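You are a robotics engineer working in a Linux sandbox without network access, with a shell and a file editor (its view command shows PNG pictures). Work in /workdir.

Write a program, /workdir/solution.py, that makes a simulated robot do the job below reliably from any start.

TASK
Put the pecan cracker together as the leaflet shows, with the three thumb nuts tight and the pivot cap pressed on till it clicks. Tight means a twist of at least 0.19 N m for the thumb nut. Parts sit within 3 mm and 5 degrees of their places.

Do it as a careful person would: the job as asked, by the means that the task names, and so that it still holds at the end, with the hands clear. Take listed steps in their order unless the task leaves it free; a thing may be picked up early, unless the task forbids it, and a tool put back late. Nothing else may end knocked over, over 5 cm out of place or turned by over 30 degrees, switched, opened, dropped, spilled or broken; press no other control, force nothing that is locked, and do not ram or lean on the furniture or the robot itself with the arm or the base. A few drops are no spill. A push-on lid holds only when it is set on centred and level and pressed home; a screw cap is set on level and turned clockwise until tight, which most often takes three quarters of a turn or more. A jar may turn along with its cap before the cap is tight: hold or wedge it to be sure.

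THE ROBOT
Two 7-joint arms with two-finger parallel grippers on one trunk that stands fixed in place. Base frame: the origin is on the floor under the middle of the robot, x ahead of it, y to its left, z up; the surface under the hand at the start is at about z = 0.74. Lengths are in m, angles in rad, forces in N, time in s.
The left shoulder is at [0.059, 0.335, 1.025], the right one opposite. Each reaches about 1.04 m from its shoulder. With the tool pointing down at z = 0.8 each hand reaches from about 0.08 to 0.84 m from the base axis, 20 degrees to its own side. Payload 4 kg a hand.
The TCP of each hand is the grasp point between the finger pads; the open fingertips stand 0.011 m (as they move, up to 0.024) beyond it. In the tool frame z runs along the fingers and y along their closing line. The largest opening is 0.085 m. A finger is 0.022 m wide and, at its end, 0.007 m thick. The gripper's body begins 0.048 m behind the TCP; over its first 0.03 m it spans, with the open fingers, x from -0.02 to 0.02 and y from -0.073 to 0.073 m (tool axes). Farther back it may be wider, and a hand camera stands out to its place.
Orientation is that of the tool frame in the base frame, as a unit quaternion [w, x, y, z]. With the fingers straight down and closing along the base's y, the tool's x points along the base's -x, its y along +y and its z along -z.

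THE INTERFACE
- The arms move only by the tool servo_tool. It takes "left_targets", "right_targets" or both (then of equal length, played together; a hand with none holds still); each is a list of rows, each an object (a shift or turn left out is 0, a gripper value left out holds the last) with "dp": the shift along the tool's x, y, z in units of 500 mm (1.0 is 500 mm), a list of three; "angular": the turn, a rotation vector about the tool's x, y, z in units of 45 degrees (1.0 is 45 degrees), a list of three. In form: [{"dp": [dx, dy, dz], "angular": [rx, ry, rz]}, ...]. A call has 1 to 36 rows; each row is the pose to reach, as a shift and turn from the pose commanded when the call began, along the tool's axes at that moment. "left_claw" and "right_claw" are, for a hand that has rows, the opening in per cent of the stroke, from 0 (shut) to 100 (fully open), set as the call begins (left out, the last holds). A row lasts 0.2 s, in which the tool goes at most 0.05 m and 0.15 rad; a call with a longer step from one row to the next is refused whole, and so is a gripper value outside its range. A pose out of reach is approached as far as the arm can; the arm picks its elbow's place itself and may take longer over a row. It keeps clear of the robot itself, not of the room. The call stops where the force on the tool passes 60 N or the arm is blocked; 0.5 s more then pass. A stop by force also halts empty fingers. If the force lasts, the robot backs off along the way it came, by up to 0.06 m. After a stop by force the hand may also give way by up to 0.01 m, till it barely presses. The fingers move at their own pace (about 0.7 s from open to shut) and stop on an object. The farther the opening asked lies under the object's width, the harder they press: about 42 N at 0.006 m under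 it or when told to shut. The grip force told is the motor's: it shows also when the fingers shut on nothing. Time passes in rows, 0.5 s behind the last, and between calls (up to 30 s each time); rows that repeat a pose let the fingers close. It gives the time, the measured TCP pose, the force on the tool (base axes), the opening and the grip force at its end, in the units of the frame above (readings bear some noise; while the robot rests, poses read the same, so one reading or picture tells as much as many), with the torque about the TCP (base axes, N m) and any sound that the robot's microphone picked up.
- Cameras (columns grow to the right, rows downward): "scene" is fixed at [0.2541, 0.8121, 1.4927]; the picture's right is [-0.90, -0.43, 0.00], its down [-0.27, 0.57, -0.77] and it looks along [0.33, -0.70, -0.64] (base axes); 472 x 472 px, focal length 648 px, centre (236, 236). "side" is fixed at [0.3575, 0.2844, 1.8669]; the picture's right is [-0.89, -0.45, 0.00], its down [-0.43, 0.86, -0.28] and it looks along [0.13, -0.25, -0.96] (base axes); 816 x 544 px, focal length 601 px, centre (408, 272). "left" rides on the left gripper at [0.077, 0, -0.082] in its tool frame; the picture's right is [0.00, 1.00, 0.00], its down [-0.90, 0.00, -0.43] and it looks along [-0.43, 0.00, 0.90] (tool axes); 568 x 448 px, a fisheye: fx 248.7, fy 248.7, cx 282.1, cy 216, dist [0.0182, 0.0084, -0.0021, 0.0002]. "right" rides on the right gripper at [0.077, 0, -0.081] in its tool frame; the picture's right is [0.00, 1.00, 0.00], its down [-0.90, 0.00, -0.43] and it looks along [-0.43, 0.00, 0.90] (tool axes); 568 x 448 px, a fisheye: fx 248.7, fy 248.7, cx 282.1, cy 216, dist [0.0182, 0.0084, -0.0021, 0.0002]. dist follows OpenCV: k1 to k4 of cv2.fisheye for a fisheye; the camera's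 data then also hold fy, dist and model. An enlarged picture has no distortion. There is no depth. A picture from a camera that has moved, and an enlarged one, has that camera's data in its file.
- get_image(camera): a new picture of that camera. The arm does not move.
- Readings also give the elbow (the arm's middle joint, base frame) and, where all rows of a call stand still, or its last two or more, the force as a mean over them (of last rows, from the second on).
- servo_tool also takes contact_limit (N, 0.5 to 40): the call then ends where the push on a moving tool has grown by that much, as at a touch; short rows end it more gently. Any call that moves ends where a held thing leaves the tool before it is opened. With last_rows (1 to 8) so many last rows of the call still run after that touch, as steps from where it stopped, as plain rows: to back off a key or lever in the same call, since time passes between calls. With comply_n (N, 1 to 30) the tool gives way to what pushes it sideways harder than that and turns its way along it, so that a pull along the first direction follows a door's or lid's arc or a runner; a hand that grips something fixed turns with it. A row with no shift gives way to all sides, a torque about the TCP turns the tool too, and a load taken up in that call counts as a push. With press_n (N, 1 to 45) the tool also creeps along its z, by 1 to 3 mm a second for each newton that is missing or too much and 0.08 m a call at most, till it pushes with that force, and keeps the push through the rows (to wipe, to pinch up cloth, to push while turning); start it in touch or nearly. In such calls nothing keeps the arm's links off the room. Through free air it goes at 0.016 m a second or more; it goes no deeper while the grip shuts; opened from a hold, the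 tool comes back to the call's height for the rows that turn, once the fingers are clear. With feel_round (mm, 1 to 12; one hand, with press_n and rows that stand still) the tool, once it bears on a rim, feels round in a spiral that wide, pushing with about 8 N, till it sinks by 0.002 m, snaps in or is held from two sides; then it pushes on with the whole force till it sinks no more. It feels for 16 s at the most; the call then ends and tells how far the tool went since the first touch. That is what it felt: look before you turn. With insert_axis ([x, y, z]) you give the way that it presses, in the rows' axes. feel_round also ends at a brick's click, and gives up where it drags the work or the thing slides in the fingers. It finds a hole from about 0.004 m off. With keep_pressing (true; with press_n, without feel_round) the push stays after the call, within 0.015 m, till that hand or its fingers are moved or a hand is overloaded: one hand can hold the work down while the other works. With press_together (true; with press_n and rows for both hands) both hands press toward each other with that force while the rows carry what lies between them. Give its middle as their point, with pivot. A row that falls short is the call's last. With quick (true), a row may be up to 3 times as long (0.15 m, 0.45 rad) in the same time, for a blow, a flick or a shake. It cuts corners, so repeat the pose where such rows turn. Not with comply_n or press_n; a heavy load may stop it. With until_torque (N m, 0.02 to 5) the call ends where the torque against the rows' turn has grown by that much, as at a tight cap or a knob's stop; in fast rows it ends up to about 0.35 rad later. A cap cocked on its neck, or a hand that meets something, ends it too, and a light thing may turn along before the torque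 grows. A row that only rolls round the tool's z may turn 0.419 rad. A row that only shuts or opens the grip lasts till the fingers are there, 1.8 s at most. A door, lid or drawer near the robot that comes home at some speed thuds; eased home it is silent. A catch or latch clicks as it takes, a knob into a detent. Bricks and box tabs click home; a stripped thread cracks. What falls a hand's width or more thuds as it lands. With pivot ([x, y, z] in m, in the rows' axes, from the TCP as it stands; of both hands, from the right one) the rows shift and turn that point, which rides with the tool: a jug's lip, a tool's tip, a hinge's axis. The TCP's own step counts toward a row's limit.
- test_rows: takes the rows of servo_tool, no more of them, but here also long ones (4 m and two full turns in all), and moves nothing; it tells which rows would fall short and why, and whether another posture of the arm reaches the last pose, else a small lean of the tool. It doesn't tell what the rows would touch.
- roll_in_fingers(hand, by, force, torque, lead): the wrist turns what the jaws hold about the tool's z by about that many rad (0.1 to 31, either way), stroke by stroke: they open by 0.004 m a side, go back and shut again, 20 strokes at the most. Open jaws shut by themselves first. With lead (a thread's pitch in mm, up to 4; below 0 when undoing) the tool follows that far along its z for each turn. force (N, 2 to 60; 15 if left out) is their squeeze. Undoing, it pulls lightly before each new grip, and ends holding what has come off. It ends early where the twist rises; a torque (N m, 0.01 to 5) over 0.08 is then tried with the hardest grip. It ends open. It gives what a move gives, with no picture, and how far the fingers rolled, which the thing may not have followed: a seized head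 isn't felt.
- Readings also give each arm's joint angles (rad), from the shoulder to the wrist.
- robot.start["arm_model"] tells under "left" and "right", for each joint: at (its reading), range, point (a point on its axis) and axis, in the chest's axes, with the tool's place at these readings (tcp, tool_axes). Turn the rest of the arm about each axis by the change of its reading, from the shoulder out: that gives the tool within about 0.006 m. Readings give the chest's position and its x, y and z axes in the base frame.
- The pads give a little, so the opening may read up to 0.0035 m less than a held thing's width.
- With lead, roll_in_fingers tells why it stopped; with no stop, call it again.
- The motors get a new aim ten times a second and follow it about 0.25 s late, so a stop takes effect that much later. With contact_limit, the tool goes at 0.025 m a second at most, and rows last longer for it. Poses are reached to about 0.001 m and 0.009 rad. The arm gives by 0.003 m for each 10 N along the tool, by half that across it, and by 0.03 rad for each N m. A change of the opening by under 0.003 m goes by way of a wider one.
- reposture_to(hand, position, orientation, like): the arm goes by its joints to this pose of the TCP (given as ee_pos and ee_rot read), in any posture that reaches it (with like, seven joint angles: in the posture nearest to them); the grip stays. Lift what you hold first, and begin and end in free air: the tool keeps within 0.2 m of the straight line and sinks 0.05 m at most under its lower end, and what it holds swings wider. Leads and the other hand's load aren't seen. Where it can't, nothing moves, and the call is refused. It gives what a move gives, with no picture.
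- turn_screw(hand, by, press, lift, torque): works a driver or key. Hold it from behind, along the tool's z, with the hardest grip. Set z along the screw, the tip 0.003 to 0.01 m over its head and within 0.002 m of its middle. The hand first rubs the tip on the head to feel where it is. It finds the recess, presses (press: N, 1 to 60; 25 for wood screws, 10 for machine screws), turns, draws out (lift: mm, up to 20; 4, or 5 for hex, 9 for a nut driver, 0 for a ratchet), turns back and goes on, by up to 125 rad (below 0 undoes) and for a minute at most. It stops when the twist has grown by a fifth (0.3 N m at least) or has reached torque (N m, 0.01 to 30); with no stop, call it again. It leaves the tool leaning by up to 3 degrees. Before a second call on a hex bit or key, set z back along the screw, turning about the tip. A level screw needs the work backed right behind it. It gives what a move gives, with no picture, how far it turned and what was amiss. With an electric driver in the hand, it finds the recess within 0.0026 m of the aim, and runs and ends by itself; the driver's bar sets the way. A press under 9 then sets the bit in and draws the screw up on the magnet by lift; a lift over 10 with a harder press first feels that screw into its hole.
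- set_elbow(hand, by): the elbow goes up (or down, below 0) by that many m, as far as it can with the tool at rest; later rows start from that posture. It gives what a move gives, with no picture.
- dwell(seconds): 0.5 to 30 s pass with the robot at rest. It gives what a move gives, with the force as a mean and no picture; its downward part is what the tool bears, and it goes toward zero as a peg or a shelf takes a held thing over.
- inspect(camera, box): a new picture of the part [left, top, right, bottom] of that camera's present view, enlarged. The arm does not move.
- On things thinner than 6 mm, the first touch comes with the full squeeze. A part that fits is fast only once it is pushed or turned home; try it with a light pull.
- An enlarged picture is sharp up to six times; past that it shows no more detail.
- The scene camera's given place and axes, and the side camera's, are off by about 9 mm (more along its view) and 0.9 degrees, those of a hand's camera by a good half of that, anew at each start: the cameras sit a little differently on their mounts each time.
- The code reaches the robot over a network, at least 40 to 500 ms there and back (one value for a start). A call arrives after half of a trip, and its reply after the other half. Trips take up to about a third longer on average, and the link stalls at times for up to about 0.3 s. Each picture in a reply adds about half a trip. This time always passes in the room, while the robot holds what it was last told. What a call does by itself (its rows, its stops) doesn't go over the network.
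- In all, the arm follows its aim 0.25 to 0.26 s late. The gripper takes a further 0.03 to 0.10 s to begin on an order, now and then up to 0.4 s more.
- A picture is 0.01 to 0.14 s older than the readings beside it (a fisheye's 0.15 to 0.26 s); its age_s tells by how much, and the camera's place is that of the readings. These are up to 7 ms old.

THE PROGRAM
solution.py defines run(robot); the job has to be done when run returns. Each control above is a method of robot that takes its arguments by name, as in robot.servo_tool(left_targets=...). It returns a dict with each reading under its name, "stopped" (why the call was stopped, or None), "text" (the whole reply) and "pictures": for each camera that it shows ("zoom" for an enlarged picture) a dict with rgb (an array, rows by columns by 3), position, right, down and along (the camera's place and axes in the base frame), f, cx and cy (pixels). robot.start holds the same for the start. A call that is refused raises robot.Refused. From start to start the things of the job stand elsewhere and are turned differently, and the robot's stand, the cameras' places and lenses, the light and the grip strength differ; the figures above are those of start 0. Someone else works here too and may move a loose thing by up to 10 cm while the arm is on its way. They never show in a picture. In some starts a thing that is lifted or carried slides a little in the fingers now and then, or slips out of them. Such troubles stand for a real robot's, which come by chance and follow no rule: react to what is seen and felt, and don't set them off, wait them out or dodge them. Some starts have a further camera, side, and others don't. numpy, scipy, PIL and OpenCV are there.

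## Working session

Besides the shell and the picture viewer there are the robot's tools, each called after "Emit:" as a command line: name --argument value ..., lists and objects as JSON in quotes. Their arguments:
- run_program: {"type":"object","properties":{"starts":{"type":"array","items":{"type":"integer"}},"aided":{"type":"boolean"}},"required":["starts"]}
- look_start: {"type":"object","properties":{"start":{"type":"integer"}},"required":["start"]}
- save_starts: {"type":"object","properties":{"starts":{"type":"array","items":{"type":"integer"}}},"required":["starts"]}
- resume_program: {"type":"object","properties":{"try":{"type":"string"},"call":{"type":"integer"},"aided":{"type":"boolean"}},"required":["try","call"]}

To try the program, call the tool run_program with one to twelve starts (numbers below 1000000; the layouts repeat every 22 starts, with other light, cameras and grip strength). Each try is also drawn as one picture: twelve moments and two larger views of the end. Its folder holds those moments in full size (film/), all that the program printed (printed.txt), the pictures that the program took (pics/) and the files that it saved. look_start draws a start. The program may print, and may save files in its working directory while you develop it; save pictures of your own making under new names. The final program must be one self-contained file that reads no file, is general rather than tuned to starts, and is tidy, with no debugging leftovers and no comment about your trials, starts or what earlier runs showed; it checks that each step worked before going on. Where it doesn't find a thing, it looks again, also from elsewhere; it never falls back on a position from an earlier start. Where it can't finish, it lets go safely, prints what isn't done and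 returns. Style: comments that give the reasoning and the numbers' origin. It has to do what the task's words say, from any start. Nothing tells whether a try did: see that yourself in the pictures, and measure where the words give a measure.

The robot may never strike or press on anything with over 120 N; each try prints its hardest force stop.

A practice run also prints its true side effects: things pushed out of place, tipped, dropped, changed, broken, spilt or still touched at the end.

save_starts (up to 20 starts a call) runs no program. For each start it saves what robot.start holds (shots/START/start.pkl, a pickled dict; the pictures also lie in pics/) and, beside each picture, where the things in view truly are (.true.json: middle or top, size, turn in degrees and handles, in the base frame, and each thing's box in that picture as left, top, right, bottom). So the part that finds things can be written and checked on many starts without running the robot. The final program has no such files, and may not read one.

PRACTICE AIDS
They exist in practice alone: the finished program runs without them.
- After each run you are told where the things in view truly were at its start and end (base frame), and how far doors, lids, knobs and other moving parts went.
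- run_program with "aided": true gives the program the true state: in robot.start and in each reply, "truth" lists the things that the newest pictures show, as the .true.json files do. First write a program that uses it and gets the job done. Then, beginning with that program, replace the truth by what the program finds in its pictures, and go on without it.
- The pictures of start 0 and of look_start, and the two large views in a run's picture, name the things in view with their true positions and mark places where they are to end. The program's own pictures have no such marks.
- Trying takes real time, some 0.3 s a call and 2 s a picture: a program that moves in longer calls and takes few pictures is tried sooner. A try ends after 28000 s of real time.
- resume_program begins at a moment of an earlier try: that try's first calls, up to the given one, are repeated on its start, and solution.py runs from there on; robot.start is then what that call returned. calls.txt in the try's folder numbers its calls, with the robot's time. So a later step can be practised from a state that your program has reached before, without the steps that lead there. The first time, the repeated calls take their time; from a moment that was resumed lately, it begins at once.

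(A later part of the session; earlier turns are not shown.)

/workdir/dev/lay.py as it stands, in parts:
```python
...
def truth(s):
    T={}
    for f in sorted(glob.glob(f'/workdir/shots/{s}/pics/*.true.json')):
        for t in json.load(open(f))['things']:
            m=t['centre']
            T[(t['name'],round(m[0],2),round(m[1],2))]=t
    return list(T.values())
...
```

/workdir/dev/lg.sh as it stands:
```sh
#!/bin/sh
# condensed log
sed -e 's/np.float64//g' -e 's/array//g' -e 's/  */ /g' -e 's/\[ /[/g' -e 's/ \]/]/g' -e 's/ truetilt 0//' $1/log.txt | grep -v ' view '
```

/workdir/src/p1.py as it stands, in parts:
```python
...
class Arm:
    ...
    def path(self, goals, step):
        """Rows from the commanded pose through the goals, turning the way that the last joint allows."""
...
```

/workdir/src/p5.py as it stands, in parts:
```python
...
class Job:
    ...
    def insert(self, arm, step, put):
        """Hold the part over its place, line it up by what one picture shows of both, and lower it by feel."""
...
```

```bash
cd /workdir && dev/lg.sh runs/018_start17 | cut -c1-220 | tail -120
```

```text
 971 play r 27 t=795 goal [416.2 107.8 811.9] off [-0.45 0.43 -0.53] 0.1 open 33.2 F [-0.3 0.3 0.] M [0.01 0.03 -0.01] q7 0.97 
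 983 play r 28 t=801 goal [416.2 107.8 811.1] off [1.55 -1.17 -0.23] 0.4 open 25.3 F [2.7 -0.2 0.6] M [0.03 0.06 -0.03] q7 -1.94 {'until_torque': 0.24} 
 986 play r 27 t=807 goal [416.2 107.8 811.9] off [-0.65 0.23 -0.53] 0.3 open 33.2 F [-0.1 -0.5 -0.2] M [0.02 0.04 -0.03] q7 0.97 
 998 play r 28 t=814 goal [416.2 107.8 811.1] off [1.45 -1.17 -0.03] 0.2 open 25.4 F [4.5 -2. 0.4] M [0. 0. 0.01] q7 -1.94 {'until_torque': 0.24} 
1002 play r 27 t=820 goal [416.2 107.8 811.9] off [-0.45 0.13 0.57] 0.3 open 32.9 F [-0.1 0.2 0.3] M [-0.01 0.01 0.03] q7 0.98 
1012 play r 28 t=827 goal [416.2 107.8 811.1] off [1.15 -0.87 1.27] 0.2 open 25.2 F [3.4 -1.2 1.3] M [-0.03 0. 0.15] q7 -1.93 {'until_torque': 0.24} 
1015 play r 27 t=833 goal [416.2 107.8 811.9] off [-0.95 0.83 0.07] 0.2 open 33.3 F [-0.7 0.2 -0.1] M [-0.02 0. 0.01] q7 0.97 
1018 play r 28 t=836 goal [416.2 107.8 811.1] off [-0.05 0.23 0.87] 171.0 open 25.2 F [-0.4 0.4 0.1] M [-0.01 0.03 -0.15] q7 0.83 {'until_torque': 0.24} stopped in row 7 (right hand): the torque grew by the amount asked;
1018 TEXT right joints allow a turn about the tool's z of: [5.236, -2.269] | stopped in row 7 (right hand): the torque grew by the amount asked; the commanded pose is now the measured one
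1020 play r 3 t=837 goal [416.1 108. 812.] off [-0.1 0.2 0.] 0.3 open 33.0 F [0.8 0.4 -1.1] M [0.01 -0.02 0.02] q7 0.83 
1020 play r 4 t=838 goal [416. 108.1 872.] off [-1.75 -0.3 -0.] 0.2 open 33.7 F [-0.4 -0.9 0.3] M [0. 0.02 0.03] q7 0.87 
1020 CHECK nut nut
1021 play r 3 t=840 goal [415.4 108. 872.] off [-1.08 -0.28 -0.2] 0.2 open 84.3 F [-0.3 0.4 -0.7] M [0. 0.01 0.] q7 0.87 
1023 fit#49 see_bed bed v [38] q 0.95 seen 0.29 moved [0.17 -0.04 0.27] [-0.04 -0. -0.18] lean 0.0 err [-0.29 0.31 0.27] yaw 0
1023 fit#50 check nut v [38] q 0.92 seen 0.12 moved [0.05 -0.4 0.05] [-0.5 0.48 0.14] lean 0.7 err [-0.67 0.3 -0.67] yaw 0
1023 MOUNT lever
1024 PLAN lever right grip 2 tilt 0 cost 3.7 staged
1027 play r 25 t=847 goal [753.9 -196.9 826.5] off [0.69 0.26 -0.08] 0.3 open 84.3 F [0.8 -0.3 -0.1] M [0.02 0. -0.01] q7 -0.49 
1028 fit#51 take lever v [39] q 0.83 seen 0.56 moved [-0.49 0.85 -0.1] [0. 0.03 -0.46] lean 0.0 err [-0.95 0.54 -0.38] yaw -0
1029 play r 2 t=848 goal [753.4 -195.8 806.4] off [1.16 1. -0.38] 0.4 open 36.5 F [0.8 0.6 0.9] M [0.01 0.05 0.] q7 -0.52 
1031 play r 12 t=852 goal [753.4 -195.8 766.4] off [0.56 -0. -0.48] 0.4 open 36.0 F [-1.2 0.5 -0.2] M [-0.01 0.01 -0.03] q7 -0.54 {'contact_limit': 8} 
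1032 play r 3 t=853 goal [753.6 -195.7 766.2] off [0.42 -0.08 -0.12] 0.4 open 17.9 F [0.6 -0.5 -0.2] M [0.04 0. 0.] q7 -0.55 
1032 SET_DOWN right 
1036 play r 16 t=857 goal [437. -99. 806.8] off [0.12 0.29 0.23] 0.3 open 17.9 F [1.1 -0.1 -1.1] M [-0.05 0.05 0.] q7 -1.47 
1038 fit#52 see_held lever v [40] q 0.84 seen 0.50 moved [-1.52 0.84 -1.24] [0.92 3.2 -0.12] lean 3.4 err [-2.07 1.14 -1.08] yaw -0
1038 play r 1 t=858 goal [437. -99.4 774.6] off [-0.26 0.14 0.74] 0.1 open 17.9 F [-0.2 1. -0.7] M [-0.09 -0.01 0.] q7 -1.59 
1040 play r 9 t=860 goal [437. -99.4 765.6] off [-0.06 -0.06 1.24] 0.2 open 17.9 F [1.2 -1. 1.3] M [-0.04 0.05 0.] q7 -1.60 {'contact_limit': 5} stopped in row 8 (right hand): the force on the tool changed by as much as 
1040 TEXT right joints allow a turn about the tool's z of: [3.316, -4.887] | stopped in row 8 (right hand): the force on the tool changed by as much as was asked; the commanded pose now lies on the row's line, as far alo
1041 play r 3 t=862 goal [436.9 -99.5 766.8] off [0. 0. 0.1] 0.0 open 26.7 F [-0.2 -1. -0.4] M [-0.02 0.01 0.] q7 -1.60 
1042 play r 4 t=863 goal [436.9 -99.5 826.9] off [-0.3 -1.2 -0.45] 0.0 open 26.7 F [-0.4 0. 0.6] M [-0.01 -0.01 -0.03] q7 -1.50 
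1042 PLAN lever left grip 0 tilt 0 cost 2.1 direct
1046 play r 25 t=869 goal [400. -450. 1080.] off [0.6 1.4 1.6] 0.2 open 26.7 F [-0.8 0. 0.5] M [-0.02 0.01 -0.01] q7 1.61 
1049 play l 21 t=874 goal [466.5 -75.9 826.8] off [3.37 1.03 -2.05] 0.3 open 84.9 F [-0.7 -0.4 -0.8] M [0. 0.02 0.01] q7 1.26 
1050 fit#53 take lever v [41] q 0.87 seen 0.56 moved [0.32 -1.82 -0.26] [-0.1 0.03 -0.23] lean 0.1 err [0.39 -0.83 -0.26] yaw 1
1051 play l 2 t=876 goal [467. -77.8 806.6] off [0.54 -0.33 -0.48] 0.2 open 30.1 F [-0.9 0.6 -0.1] M [-0.03 0.02 -0.03] q7 1.27 
1053 play l 12 t=879 goal [467. -77.8 766.6] off [-0.76 0.37 -1.68] 0.2 open 30.1 F [-0.4 0. -0.1] M [-0.01 0. 0.] q7 1.29 {'contact_limit': 8} 
1054 play l 3 t=881 goal [466.8 -77.6 766.2] off [-0.37 0.14 -1.17] 0.2 open 11.6 F [0.5 -1.2 -0.7] M [0.05 -0.05 -0.05] q7 1.29 
1054 INSERT left lever 
1058 play l 15 t=885 goal [467.2 217.5 839.] off [0.69 2.62 0.45] 0.4 open 11.6 F [-0.6 0.1 -2.1] M [0.01 -0.02 -0.01] q7 2.07 
1060 fit#54 see_held lever v [42] q 0.78 seen 0.28 moved [0.49 0.14 1.21] [-0.36 0.17 -0.03] lean 0.3 err [-0.68 -0.84 -0.06] yaw -0
1060 fit#55 see_bed bed v [42] q 0.93 seen 0.29 moved [0.22 -1.11 0.22] [0.01 0.03 0.13] lean 0.0 err [-0.08 -0.8 0.22] yaw 0
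1062 play l 4 t=887 goal [466.6 216.2 813.3] off [-0.05 1.43 -0.03] 0.3 open 11.6 F [-0.3 -0.2 -1.5] M [-0.05 0.03 0.06] q7 2.10 
1063 fit#56 see_held lever v [43] q 0.90 seen 0.18 moved [-0.13 -0.61 0.54] [-0.42 0.17 0.14] lean 0.2 err [-0.01 -1.1 -0.2] yaw 0
1063 fit#57 see_bed bed v [43] q 0.99 seen 0.08 moved [0.26 0.11 -0.14] [-0.01 0. -0.] lean 0.0 err [0.18 -0.69 -0.14] yaw 0
1070 play l 27 t=893 goal [467. 216.7 778.3] off [0.2 0.11 0.67] 0.1 open 11.6 F [-1.3 -1.6 3.8] M [-0.27 0.14 -0.02] q7 2.12 {'contact_limit': 6} 
1071 play l 3 t=895 goal [467. 216.7 778.3] off [0.2 0.11 0.57] 0.3 open 19.0 F [0.6 0.8 -0.6] M [-0.03 -0.01 0.02] q7 2.12 
1072 play l 4 t=896 goal [467.1 216.7 838.4] off [1.35 -0.1 -0.22] 0.3 open 19.6 F [0.6 0.1 0.4] M [-0.01 -0.02 0.] q7 2.04 
1072 CHECK lever lever
1073 play l 3 t=898 goal [467.3 216.7 838.4] off [1.03 -0.08 -0.3] 0.3 open 85.2 F [0. 0.7 0.1] M [0.01 0.02 0.02] q7 2.03 
1075 fit#58 see_bed bed v [44] q 0.95 seen 0.37 moved [-0.08 -0.02 -0.14] [0. 0.03 0.02] lean 0.0 err [0.1 -0.72 -0.14] yaw 0
1075 fit#59 check lever v [44] q 0.89 seen 0.54 moved [-0.24 -0.11 0.5] [-0.35 0.52 0.05] lean 0.7 err [-0.57 -0.63 0.34] yaw 0
1075 MOUNT cap
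1077 PLAN cap right grip 0 tilt 0 cost 2.7 direct
1079 play l 15 t=904 goal [400. 450. 1080.] off [2.3 0.9 -3.1] 0.3 open 85.2 F [0.2 0.2 0.1] M [0.01 0.03 -0.02] q7 2.87 
1084 play r 42 t=914 goal [637.8 -457.4 826.7] off [0.07 -0.22 0.5] 0.3 open 84.9 F [0.1 0.9 0.6] M [0.02 -0.02 0.01] q7 -2.52 
1085 fit#60 take cap v [45] q 0.78 seen 0.09 moved [-0.5 -0.02 -0.05] [-0. 0. -1.71] lean 0.0 err [-0.67 -0.4 -0.08] yaw 0
1086 play r 2 t=916 goal [637.3 -457.4 806.6] off [0.77 -0.9 -2.15] 0.3 open 38.1 F [-0.3 0.1 0.3] M [0.01 0.02 -0.03] q7 -2.56 
1088 play r 12 t=919 goal [637.3 -457.4 766.6] off [0.47 0.4 -0.05] 0.3 open 38.1 F [0.5 0.8 -0.4] M [0.03 0.01 -0.01] q7 -2.57 {'contact_limit': 8} 
1089 play r 3 t=921 goal [637.4 -457.3 766.6] off [0.38 0.31 -0.03] 0.3 open 19.5 F [-1. -0.2 0.1] M [0. -0.01 0.] q7 -2.57 
1089 INSERT right cap 
1095 play r 29 t=928 goal [456.5 191.9 838.6] off [0.71 2.02 -0.37] 0.2 open 19.5 F [1.2 -0.2 0.8] M [-0.03 -0.02 0.] q7 -0.84 
1096 fit#61 see_held cap v [46] q 0.60 seen 0.05 moved [-0.68 -0.3 -2.09] [-0.42 0.82 -0.] lean 1.2 err [-1.29 -0.59 -2.07] yaw 0
1096 fit#62 see_bed bed v [46] q 0.77 seen 0.84 moved [-0.91 0.42 0.14] [0.01 0.06 0.08] lean 0.1 err [-0.8 -0.3 0.14] yaw 0
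1098 play r 4 t=930 goal [455.8 192.4 816.2] off [-0.68 0.25 -0.03] 0.2 open 19.5 F [0.5 0.1 0.2] M [-0.04 0.02 0.] q7 -0.87 
1100 fit#63 see_held cap v [47] q 0.87 seen 0.05 moved [-1.15 -0.49 -0.92] [-0.76 1.56 0.] lean 1.9 err [-1.79 -0.8 -2.6] yaw 0 truetilt 1
1100 fit#64 see_bed bed v [47] q 0.95 seen 0.10 moved [0.54 0.34 0.28] [0.01 0.03 0.09] lean 0.0 err [-0.26 0.04 0.28] yaw 0
1103 play r 12 t=933 goal [456.5 193. 803.] off [-0.52 -0.76 0.05] 0.3 open 19.5 F [-2.1 -2.2 0.2] M [-0.03 0.03 0.] q7 -0.90 {'contact_limit': 6} 
1110 play r 15 t=937 goal [456.3 192.8 803.1] off [1.18 -0.14 -4.95] 0.3 open 19.1 F [-8. -12.9 30.4] M [-0.18 0.43 0.08] q7 -0.89 {'press_n': 30} {'heard': 'snap'}
1110 TEXT right joints allow a turn about the tool's z of: [2.967, -4.014] | heard: snap
1113 play r 3 t=938 goal [457.5 192.7 798.1] off [0. 0. 0.] 0.2 open 19.1 F [-7.6 -12. 29.9] M [-0.21 0.4 0.04] q7 -0.89 
1117 play r 3 t=940 goal [457.5 192.7 798.1] off [0.5 0.2 0.1] 0.2 open 26.6 F [0. -0.5 1.3] M [0.01 0.03 0.02] q7 -0.89 {'heard': 'pop'}
1118 play r 4 t=941 goal [457.8 192.8 858.2] off [-2.55 -0.1 -20.05] 0.1 open 26.6 F [0.3 -0.7 0.3] M [-0.01 -0.03 -0.03] q7 -0.87 {'heard': 'snap'}
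1118 CHECK cap cap
1119 play r 3 t=943 goal [456.8 192.7 851.3] off [-2.09 0.15 -13.64] 0.3 open 85.4 F [0.2 0.1 -0.7] M [-0.01 -0.02 0.05] q7 -0.88 
1120 fit#65 see_bed bed v [48] q 0.98 seen 0.14 moved [0.39 0.26 0.31] [0.04 0.02 -0.2] lean 0.0 err [0.13 0.3 0.31] yaw 0
1120 fit#66 check cap v [48] q 0.99 seen 0.06 moved [0.75 0.32 -0.75] [-0.17 0.14 0.13] lean 0.2 err [0.29 1.17 -0.42] yaw 0
1120 MOUNT bar
1121 PLAN bar right grip 0 tilt 0 cost 1.1 direct
1123 play r 17 t=948 goal [531.8 -213.9 826.1] off [-0.44 -0.21 -7.9] 0.2 open 85.4 F [-0.6 -0.3 0.5] M [0. 0.05 -0.03] q7 -1.42 
1124 fit#67 take bar v [49] q 0.98 seen 0.26 moved [0.61 1.12 0.16] [0.02 0.05 0.23] lean 0.1 err [-0.55 0.23 0.31] yaw 0
1124 fit#68 take bar v [49] q 0.86 seen 0.26 moved [0.26 1.34 0.] [-0.01 0. 0.24] lean 0.0 err [-0.9 0.46 0.15] yaw -180
1125 play r 2 t=949 goal [532.5 -212.8 806.3] off [-0.05 -0.63 -3.16] 0.8 open 37.1 F [-0.6 1.2 0.5] M [-0.02 -0.02 0.] q7 -1.44 
1126 play r 12 t=952 goal [532.5 -212.8 766.3] off [-0.45 -0.23 -2.76] 0.8 open 37.1 F [0.4 -0.8 0.7] M [0. -0.04 -0.01] q7 -1.48 {'contact_limit': 8} 
1127 play r 3 t=954 goal [532.3 -212.8 765.6] off [-0.29 -0.2 -1.09] 0.9 open 18.7 F [0.1 1.1 1.7] M [0.03 -0.08 0.02] q7 -1.48 
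1127 INSERT right bar 
1132 play r 20 t=959 goal [416.6 177.3 838.3] off [0.06 0.77 -7.36] 1.0 open 18.7 F [0.6 -0.5 -1.] M [0.03 -0.01 -0.01] q7 -0.31 
1133 fit#69 see_held bar v [50] q 0.95 seen 0.18 moved [0.04 0.43 1.98] [-0.49 0.3 0.31] lean 1.5 err [-0.44 -0. 2.02] yaw 0 truetilt 1
1133 fit#70 see_bed bed v [50] q 0.91 seen 0.40 moved [0.16 0.1 0.19] [0.03 -0.03 0.13] lean 0.0 err [0.3 0.41 0.19] yaw 0
1135 play r 3 t=961 goal [416.5 176.9 822.2] off [0.2 0.43 -4.06] 0.3 open 18.7 F [0.3 -0.5 -1.8] M [0. -0.01 0.] q7 -0.33 
1136 fit#71 see_held bar v [51] q 0.97 seen 0.18 moved [0.14 0.33 0.44] [0.09 -0.04 -0.1] lean 0.2 err [-0.09 0.42 0.82] yaw 0
1137 fit#72 see_bed bed v [51] q 0.95 seen 0.24 moved [-0.1 0.22 0.17] [0.02 -0.01 -0.01] lean 0.0 err [0.19 0.63 0.17] yaw 0
1143 play r 20 t=965 goal [416.3 176.8 796.7] off [1.01 0.2 1.61] 0.3 open 18.7 F [0. 0.1 -0.7] M [0. 0. 0.02] q7 -0.34 {'contact_limit': 6} stopped in row 18 (right hand): the force on the tool changed by as much as was
1143 TEXT right joints allow a turn about the tool's z of: [3.665, -3.491] | stopped in row 18 (right hand): the force on the tool changed by as much as was asked; the commanded pose now lies on the row's line, as far al
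1144 play r 3 t=967 goal [417.3 177. 798.3] off [1. -0.2 0.2] 0.6 open 26.2 F [-0.2 0.2 0.4] M [0.02 0. 0.] q7 -0.33 
1145 play r 4 t=968 goal [417.8 176.9 858.4] off [-1.4 1. -0.5] 0.3 open 26.2 F [0.2 0.4 -0.3] M [0. 0.02 0.02] q7 -0.29 
1145 CHECK bar bar
1145 play r 3 t=970 goal [417.3 177.3 858.2] off [-0.9 0.57 -0.53] 0.2 open 85.2 F [0.1 -0.1 0.6] M [-0.01 0.02 0.03] q7 -0.29 
1147 fit#73 see_bed bed v [52] q 0.98 seen 0.45 moved [-0.28 -0.62 -0.04] [0.05 -0. -0.04] lean 0.1 err [-0.09 0.01 -0.04] yaw 0
1147 fit#74 check bar v [52] q 0.94 seen 0.24 moved [1.39 1.2 1.9] [0.15 -0.72 0.04] lean 0.7 err [-0.27 1.24 1.88] yaw 0
1147 TROUBLE the bar doesn't sit at its place
1147 Traceback (most recent call last):
 File "solution.py", line 1244, in run
 try: _run(_Spy(robot)); _log('END')
 ~~~~^^^^^^^^^^^^^
 File "solution.py", line 1166, in run
 job.mount(step)
 ~~~~~~~~~^^^^^^
 File "solution.py", line 1233, in g
 try: return f(s,*a,**k)
 ~^^^^^^^^^^
 File "solution.py", line 1159, in mount
 self.check(part, step)
 ~~~~~~~~~~^^^^^^^^^^^^
 File "solution.py", line 1233, in g
 try: return f(s,*a,**k)
 ~^^^^^^^^^^
 File "solution.py", line 1138, in check
 raise Trouble(f"the {part.name} doesn't sit at its place")
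<run_path>.Trouble: the bar doesn't sit at its place
```

```bash
cd /workdir && ls runs/018_start17 runs/018_start17/pics | head -30; tail -3 runs/018_start17/calls.txt | cut -c1-300; cat runs/018_start17/printed.txt | head; cat dev/lay.py | head -30; python - <<'E'
import sys; sys.path.insert(0,'dev')
from lay import truth
for n in range(22):
    for t in truth(n):
        if t.get('tilt'): print(n,t)
print(truth(0)[0])
E
dev/lg.sh runs/018_start17 | grep -A12 'INSERT.*nut' | grep -E 'INSERT|play|held' | cut -c1-200
```

```text
runs/018_start17:
calls.txt
film
film.png
log.txt
pics
printed.txt
rec.pkl
solution.py

runs/018_start17/pics:
000_left.json
000_left.png
000_right.json
000_right.png
000_scene.json
000_scene.png
000_side.json
000_side.png
005_zoom.json
005_zoom.png
008_zoom.json
008_zoom.png
012_zoom.json
012_zoom.png
014_zoom.json
014_zoom.png
017_zoom.json
017_zoom.png
019_zoom.json
271 968.2 s servo_tool
272 970.0 s servo_tool
273 970.1 s inspect
try: return f(s,*a,**k)
                ~^^^^^^^^^^
  File "solution.py", line 1159, in mount
    self.check(part, step)
    ~~~~~~~~~~^^^^^^^^^^^^
  File "solution.py", line 1233, in g
    try: return f(s,*a,**k)
                ~^^^^^^^^^^
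  File "solution.py", line 1138, in check
    raise Trouble(f"the {part.name} doesn't sit at its place")
import json,glob,numpy as np,sys
def truth(s):
    T={}
    for f in sorted(glob.glob(f'/workdir/shots/{s}/pics/*.true.json')):
        for t in json.load(open(f))['things']:
            m=t['centre']
            T[(t['name'],round(m[0],2),round(m[1],2))]=t
    return list(T.values())
if __name__=='__main__':
    for s in sys.argv[1:]:
        print(s,'; '.join('%s %.3f %.3f %d'%(t['name'].split()[-1],t['centre'][0],t['centre'][1],t['yaw']) for t in sorted(truth(s),key=lambda t:t['name'])))
8 {'name': 'thumb nut', 'centre': [0.62, -0.296, 0.749], 'size': [0.026, 0.026, 0.015], 'yaw': 83.0, 'tilt': 20, 'foot_top_z': [0.737, 0.762], 'box': [545, 264, 560, 279]}
{'name': 'cracker bed', 'centre': [0.65, 0.063, 0.769], 'size': [0.29, 0.112, 0.058], 'yaw': -35.0, 'tilt': 0, 'foot_top_z': [0.74, 0.798], 'box': [271, 197, 386, 333]}
 396 INSERT right nut 
 405 play r 33 t=180 goal [349. 23.9 839.] off [-0.09 -0.16 0.37] 0.3 open 25.2 F [-0.4 -0.6 -0.3] M [0.01 -0.01 0.] q7 -0.03 
 407 fit#13 see_held nut v [17] q 0.80 seen 0.07 moved [-0.03 -1.16 -1.74] [1.7 0.01 -0.01] lean 1.7 err [-0.48 -1.5 -2.02] yaw 0 truetilt 1
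 409 play r 3 t=181 goal [348.9 26.7 826.6] off [0.56 -0.48 0.1] 0.4 open 25.2 F [-0.7 0. -0.7] M [-0.01 -0.02 0.01] q7 -0.03 
 410 fit#15 see_held nut v [18] q 0.99 seen 0.07 moved [-0.05 -0.32 -0.26] [0.03 0.06 -0.03] lean 0.3 err [0.05 -2.09 -1.78] yaw 0 truetilt 2
 413 play r 10 t=184 goal [349. 26.8 815.7] off [0.14 -1.28 0.45] 0.3 open 25.2 F [-0.5 -0.5 -0.9] M [-0.01 0. 0.01] q7 -0.04 {'contact_limit': 6} 
 417 play r 8 t=187 goal [349. 26.6 815.9] off [0.35 -1.63 -2.46] 0.1 open 25.2 F [-0.9 -4.1 6.4] M [-0.02 0.03 -0.05] q7 -0.05 {'press_n': 6} 
 418 play r 3 t=188 goal [349.3 25. 813.4] off [0. 0. 0.] 0.1 open 25.2 F [0.3 -4.3 7.2] M [-0.07 0.04 -0.04] q7 -0.05 
 420 play r 3 t=190 goal [349.3 25. 813.4] off [0. -0. 0.] 0.0 open 33.1 F [0.7 -1.6 0.1] M [-0.01 0.02 0.02] q7 -0.05 
 421 play r 4 t=191 goal [349.3 25. 873.4] off [-0.3 0.7 -2.8] 0.0 open 33.6 F [-0.3 0.8 0.1] M [0.01 -0.05 -0.01] q7 0.02 
 649 INSERT right nut 
 654 play r 30 t=454 goal [364.4 129.6 839.6] off [1.76 0.49 -2.36] 0.4 open 26.0 F [0.1 0. -0.7] M [0.01 -0.01 0.01] q7 -0.76 
 655 fit#36 see_held nut v [30] q 0.87 seen 0.08 moved [-0.95 -1.17 -1.75] [1.86 -1.85 0.03] lean 2.7 err [-1.15 -0.81 -1.18] yaw 0 truetilt 1
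 657 play r 3 t=455 goal [366.9 132.1 831.2] off [0.81 0.56 -0.78] 0.3 open 26.0 F [0. -0.3 -0.4] M [0.02 0. 0.02] q7 -0.72 
 658 fit#38 see_held nut v [31] q 0.96 seen 0.08 moved [-0.23 -0.05 -0.05] [-0.27 0.31 0.03] lean 0.3 err [-1.8 -1.52 -1.05] yaw 0 truetilt 3
 660 play r 11 t=458 goal [366.9 132.2 819.4] off [0.63 -0.45 3.98] 0.4 open 26.0 F [-1.4 -0.7 0.2] M [-0.02 0. -0.01] q7 -0.72 {'contact_limit': 6} stopped in row 9 (right hand): the force on the too
 662 play r 8 t=460 goal [367.5 131.8 823.4] off [-0.5 -0.4 -5.5] 0.2 open 25.5 F [-2.3 0.2 -1.3] M [0.03 0. -0.05] q7 -0.72 {'press_n': 6} 
 663 play r 3 t=462 goal [367. 131.4 817.9] off [0. 0. 0.] 0.1 open 25.5 F [-2.9 0.2 -1.] M [-0.01 0. 0.] q7 -0.72 
 664 play r 3 t=463 goal [367. 131.4 817.9] off [1. 0.3 1.2] 0.5 open 33.9 F [-0.3 0.1 -0.7] M [0.01 0.03 -0.01] q7 -0.73 
 839 INSERT right nut 
 844 play r 30 t=660 goal [416.2 107.7 839.7] off [-1.47 -0.28 0.58] 0.2 open 25.5 F [0. 0.4 -0.3] M [0.02 0.01 -0.01] q7 -0.35 
 845 fit#44 see_held nut v [35] q 0.91 seen 0.07 moved [-0.6 -0.78 -1.59] [0.62 -0.2 -0.03] lean 0.6 err [-0.96 -1.22 -0.83] yaw 0
 847 play r 3 t=661 goal [416.8 108.4 831.1] off [-1.41 0.11 0.46] 0.1 open 25.5 F [0.9 -0.5 -0.4] M [-0.01 -0.01 0.] q7 -0.34 
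 848 fit#46 see_held nut v [36] q 0.98 seen 0.07 moved [-0.04 -0.13 -0.63] [0.63 -0.26 -0.03] lean 0.8 err [-1.56 -1.67 -1.85] yaw 0
 851 play r 11 t=664 goal [417. 108.9 819.9] off [-0.07 -0.45 3.28] 0.2 open 25.3 F [-0.4 -0.2 -0.5] M [-0.01 0. 0.04] q7 -0.33 {'contact_limit': 6} stopped in row 10 (right hand): the force on the to
 854 play r 8 t=666 goal [416.9 108.4 823.2] off [-0.3 -0.8 -4.9] 0.1 open 25.3 F [-2.5 -3.1 4.8] M [-0.07 0. -0.01] q7 -0.34 {'press_n': 6} 
 855 play r 3 t=668 goal [416.6 107.6 818.3] off [0. 0. 0.] 0.0 open 25.3 F [-1.8 -2.9 4.8] M [-0.16 -0.01 -0.01] q7 -0.34 
 857 play r 3 t=669 goal [416.6 107.6 818.3] off [-0.1 -0.1 -0.1] 0.1 open 33.7 F [-0.4 -0.1 0.] M [0. -0.01 -0.03] q7 -0.34 
```

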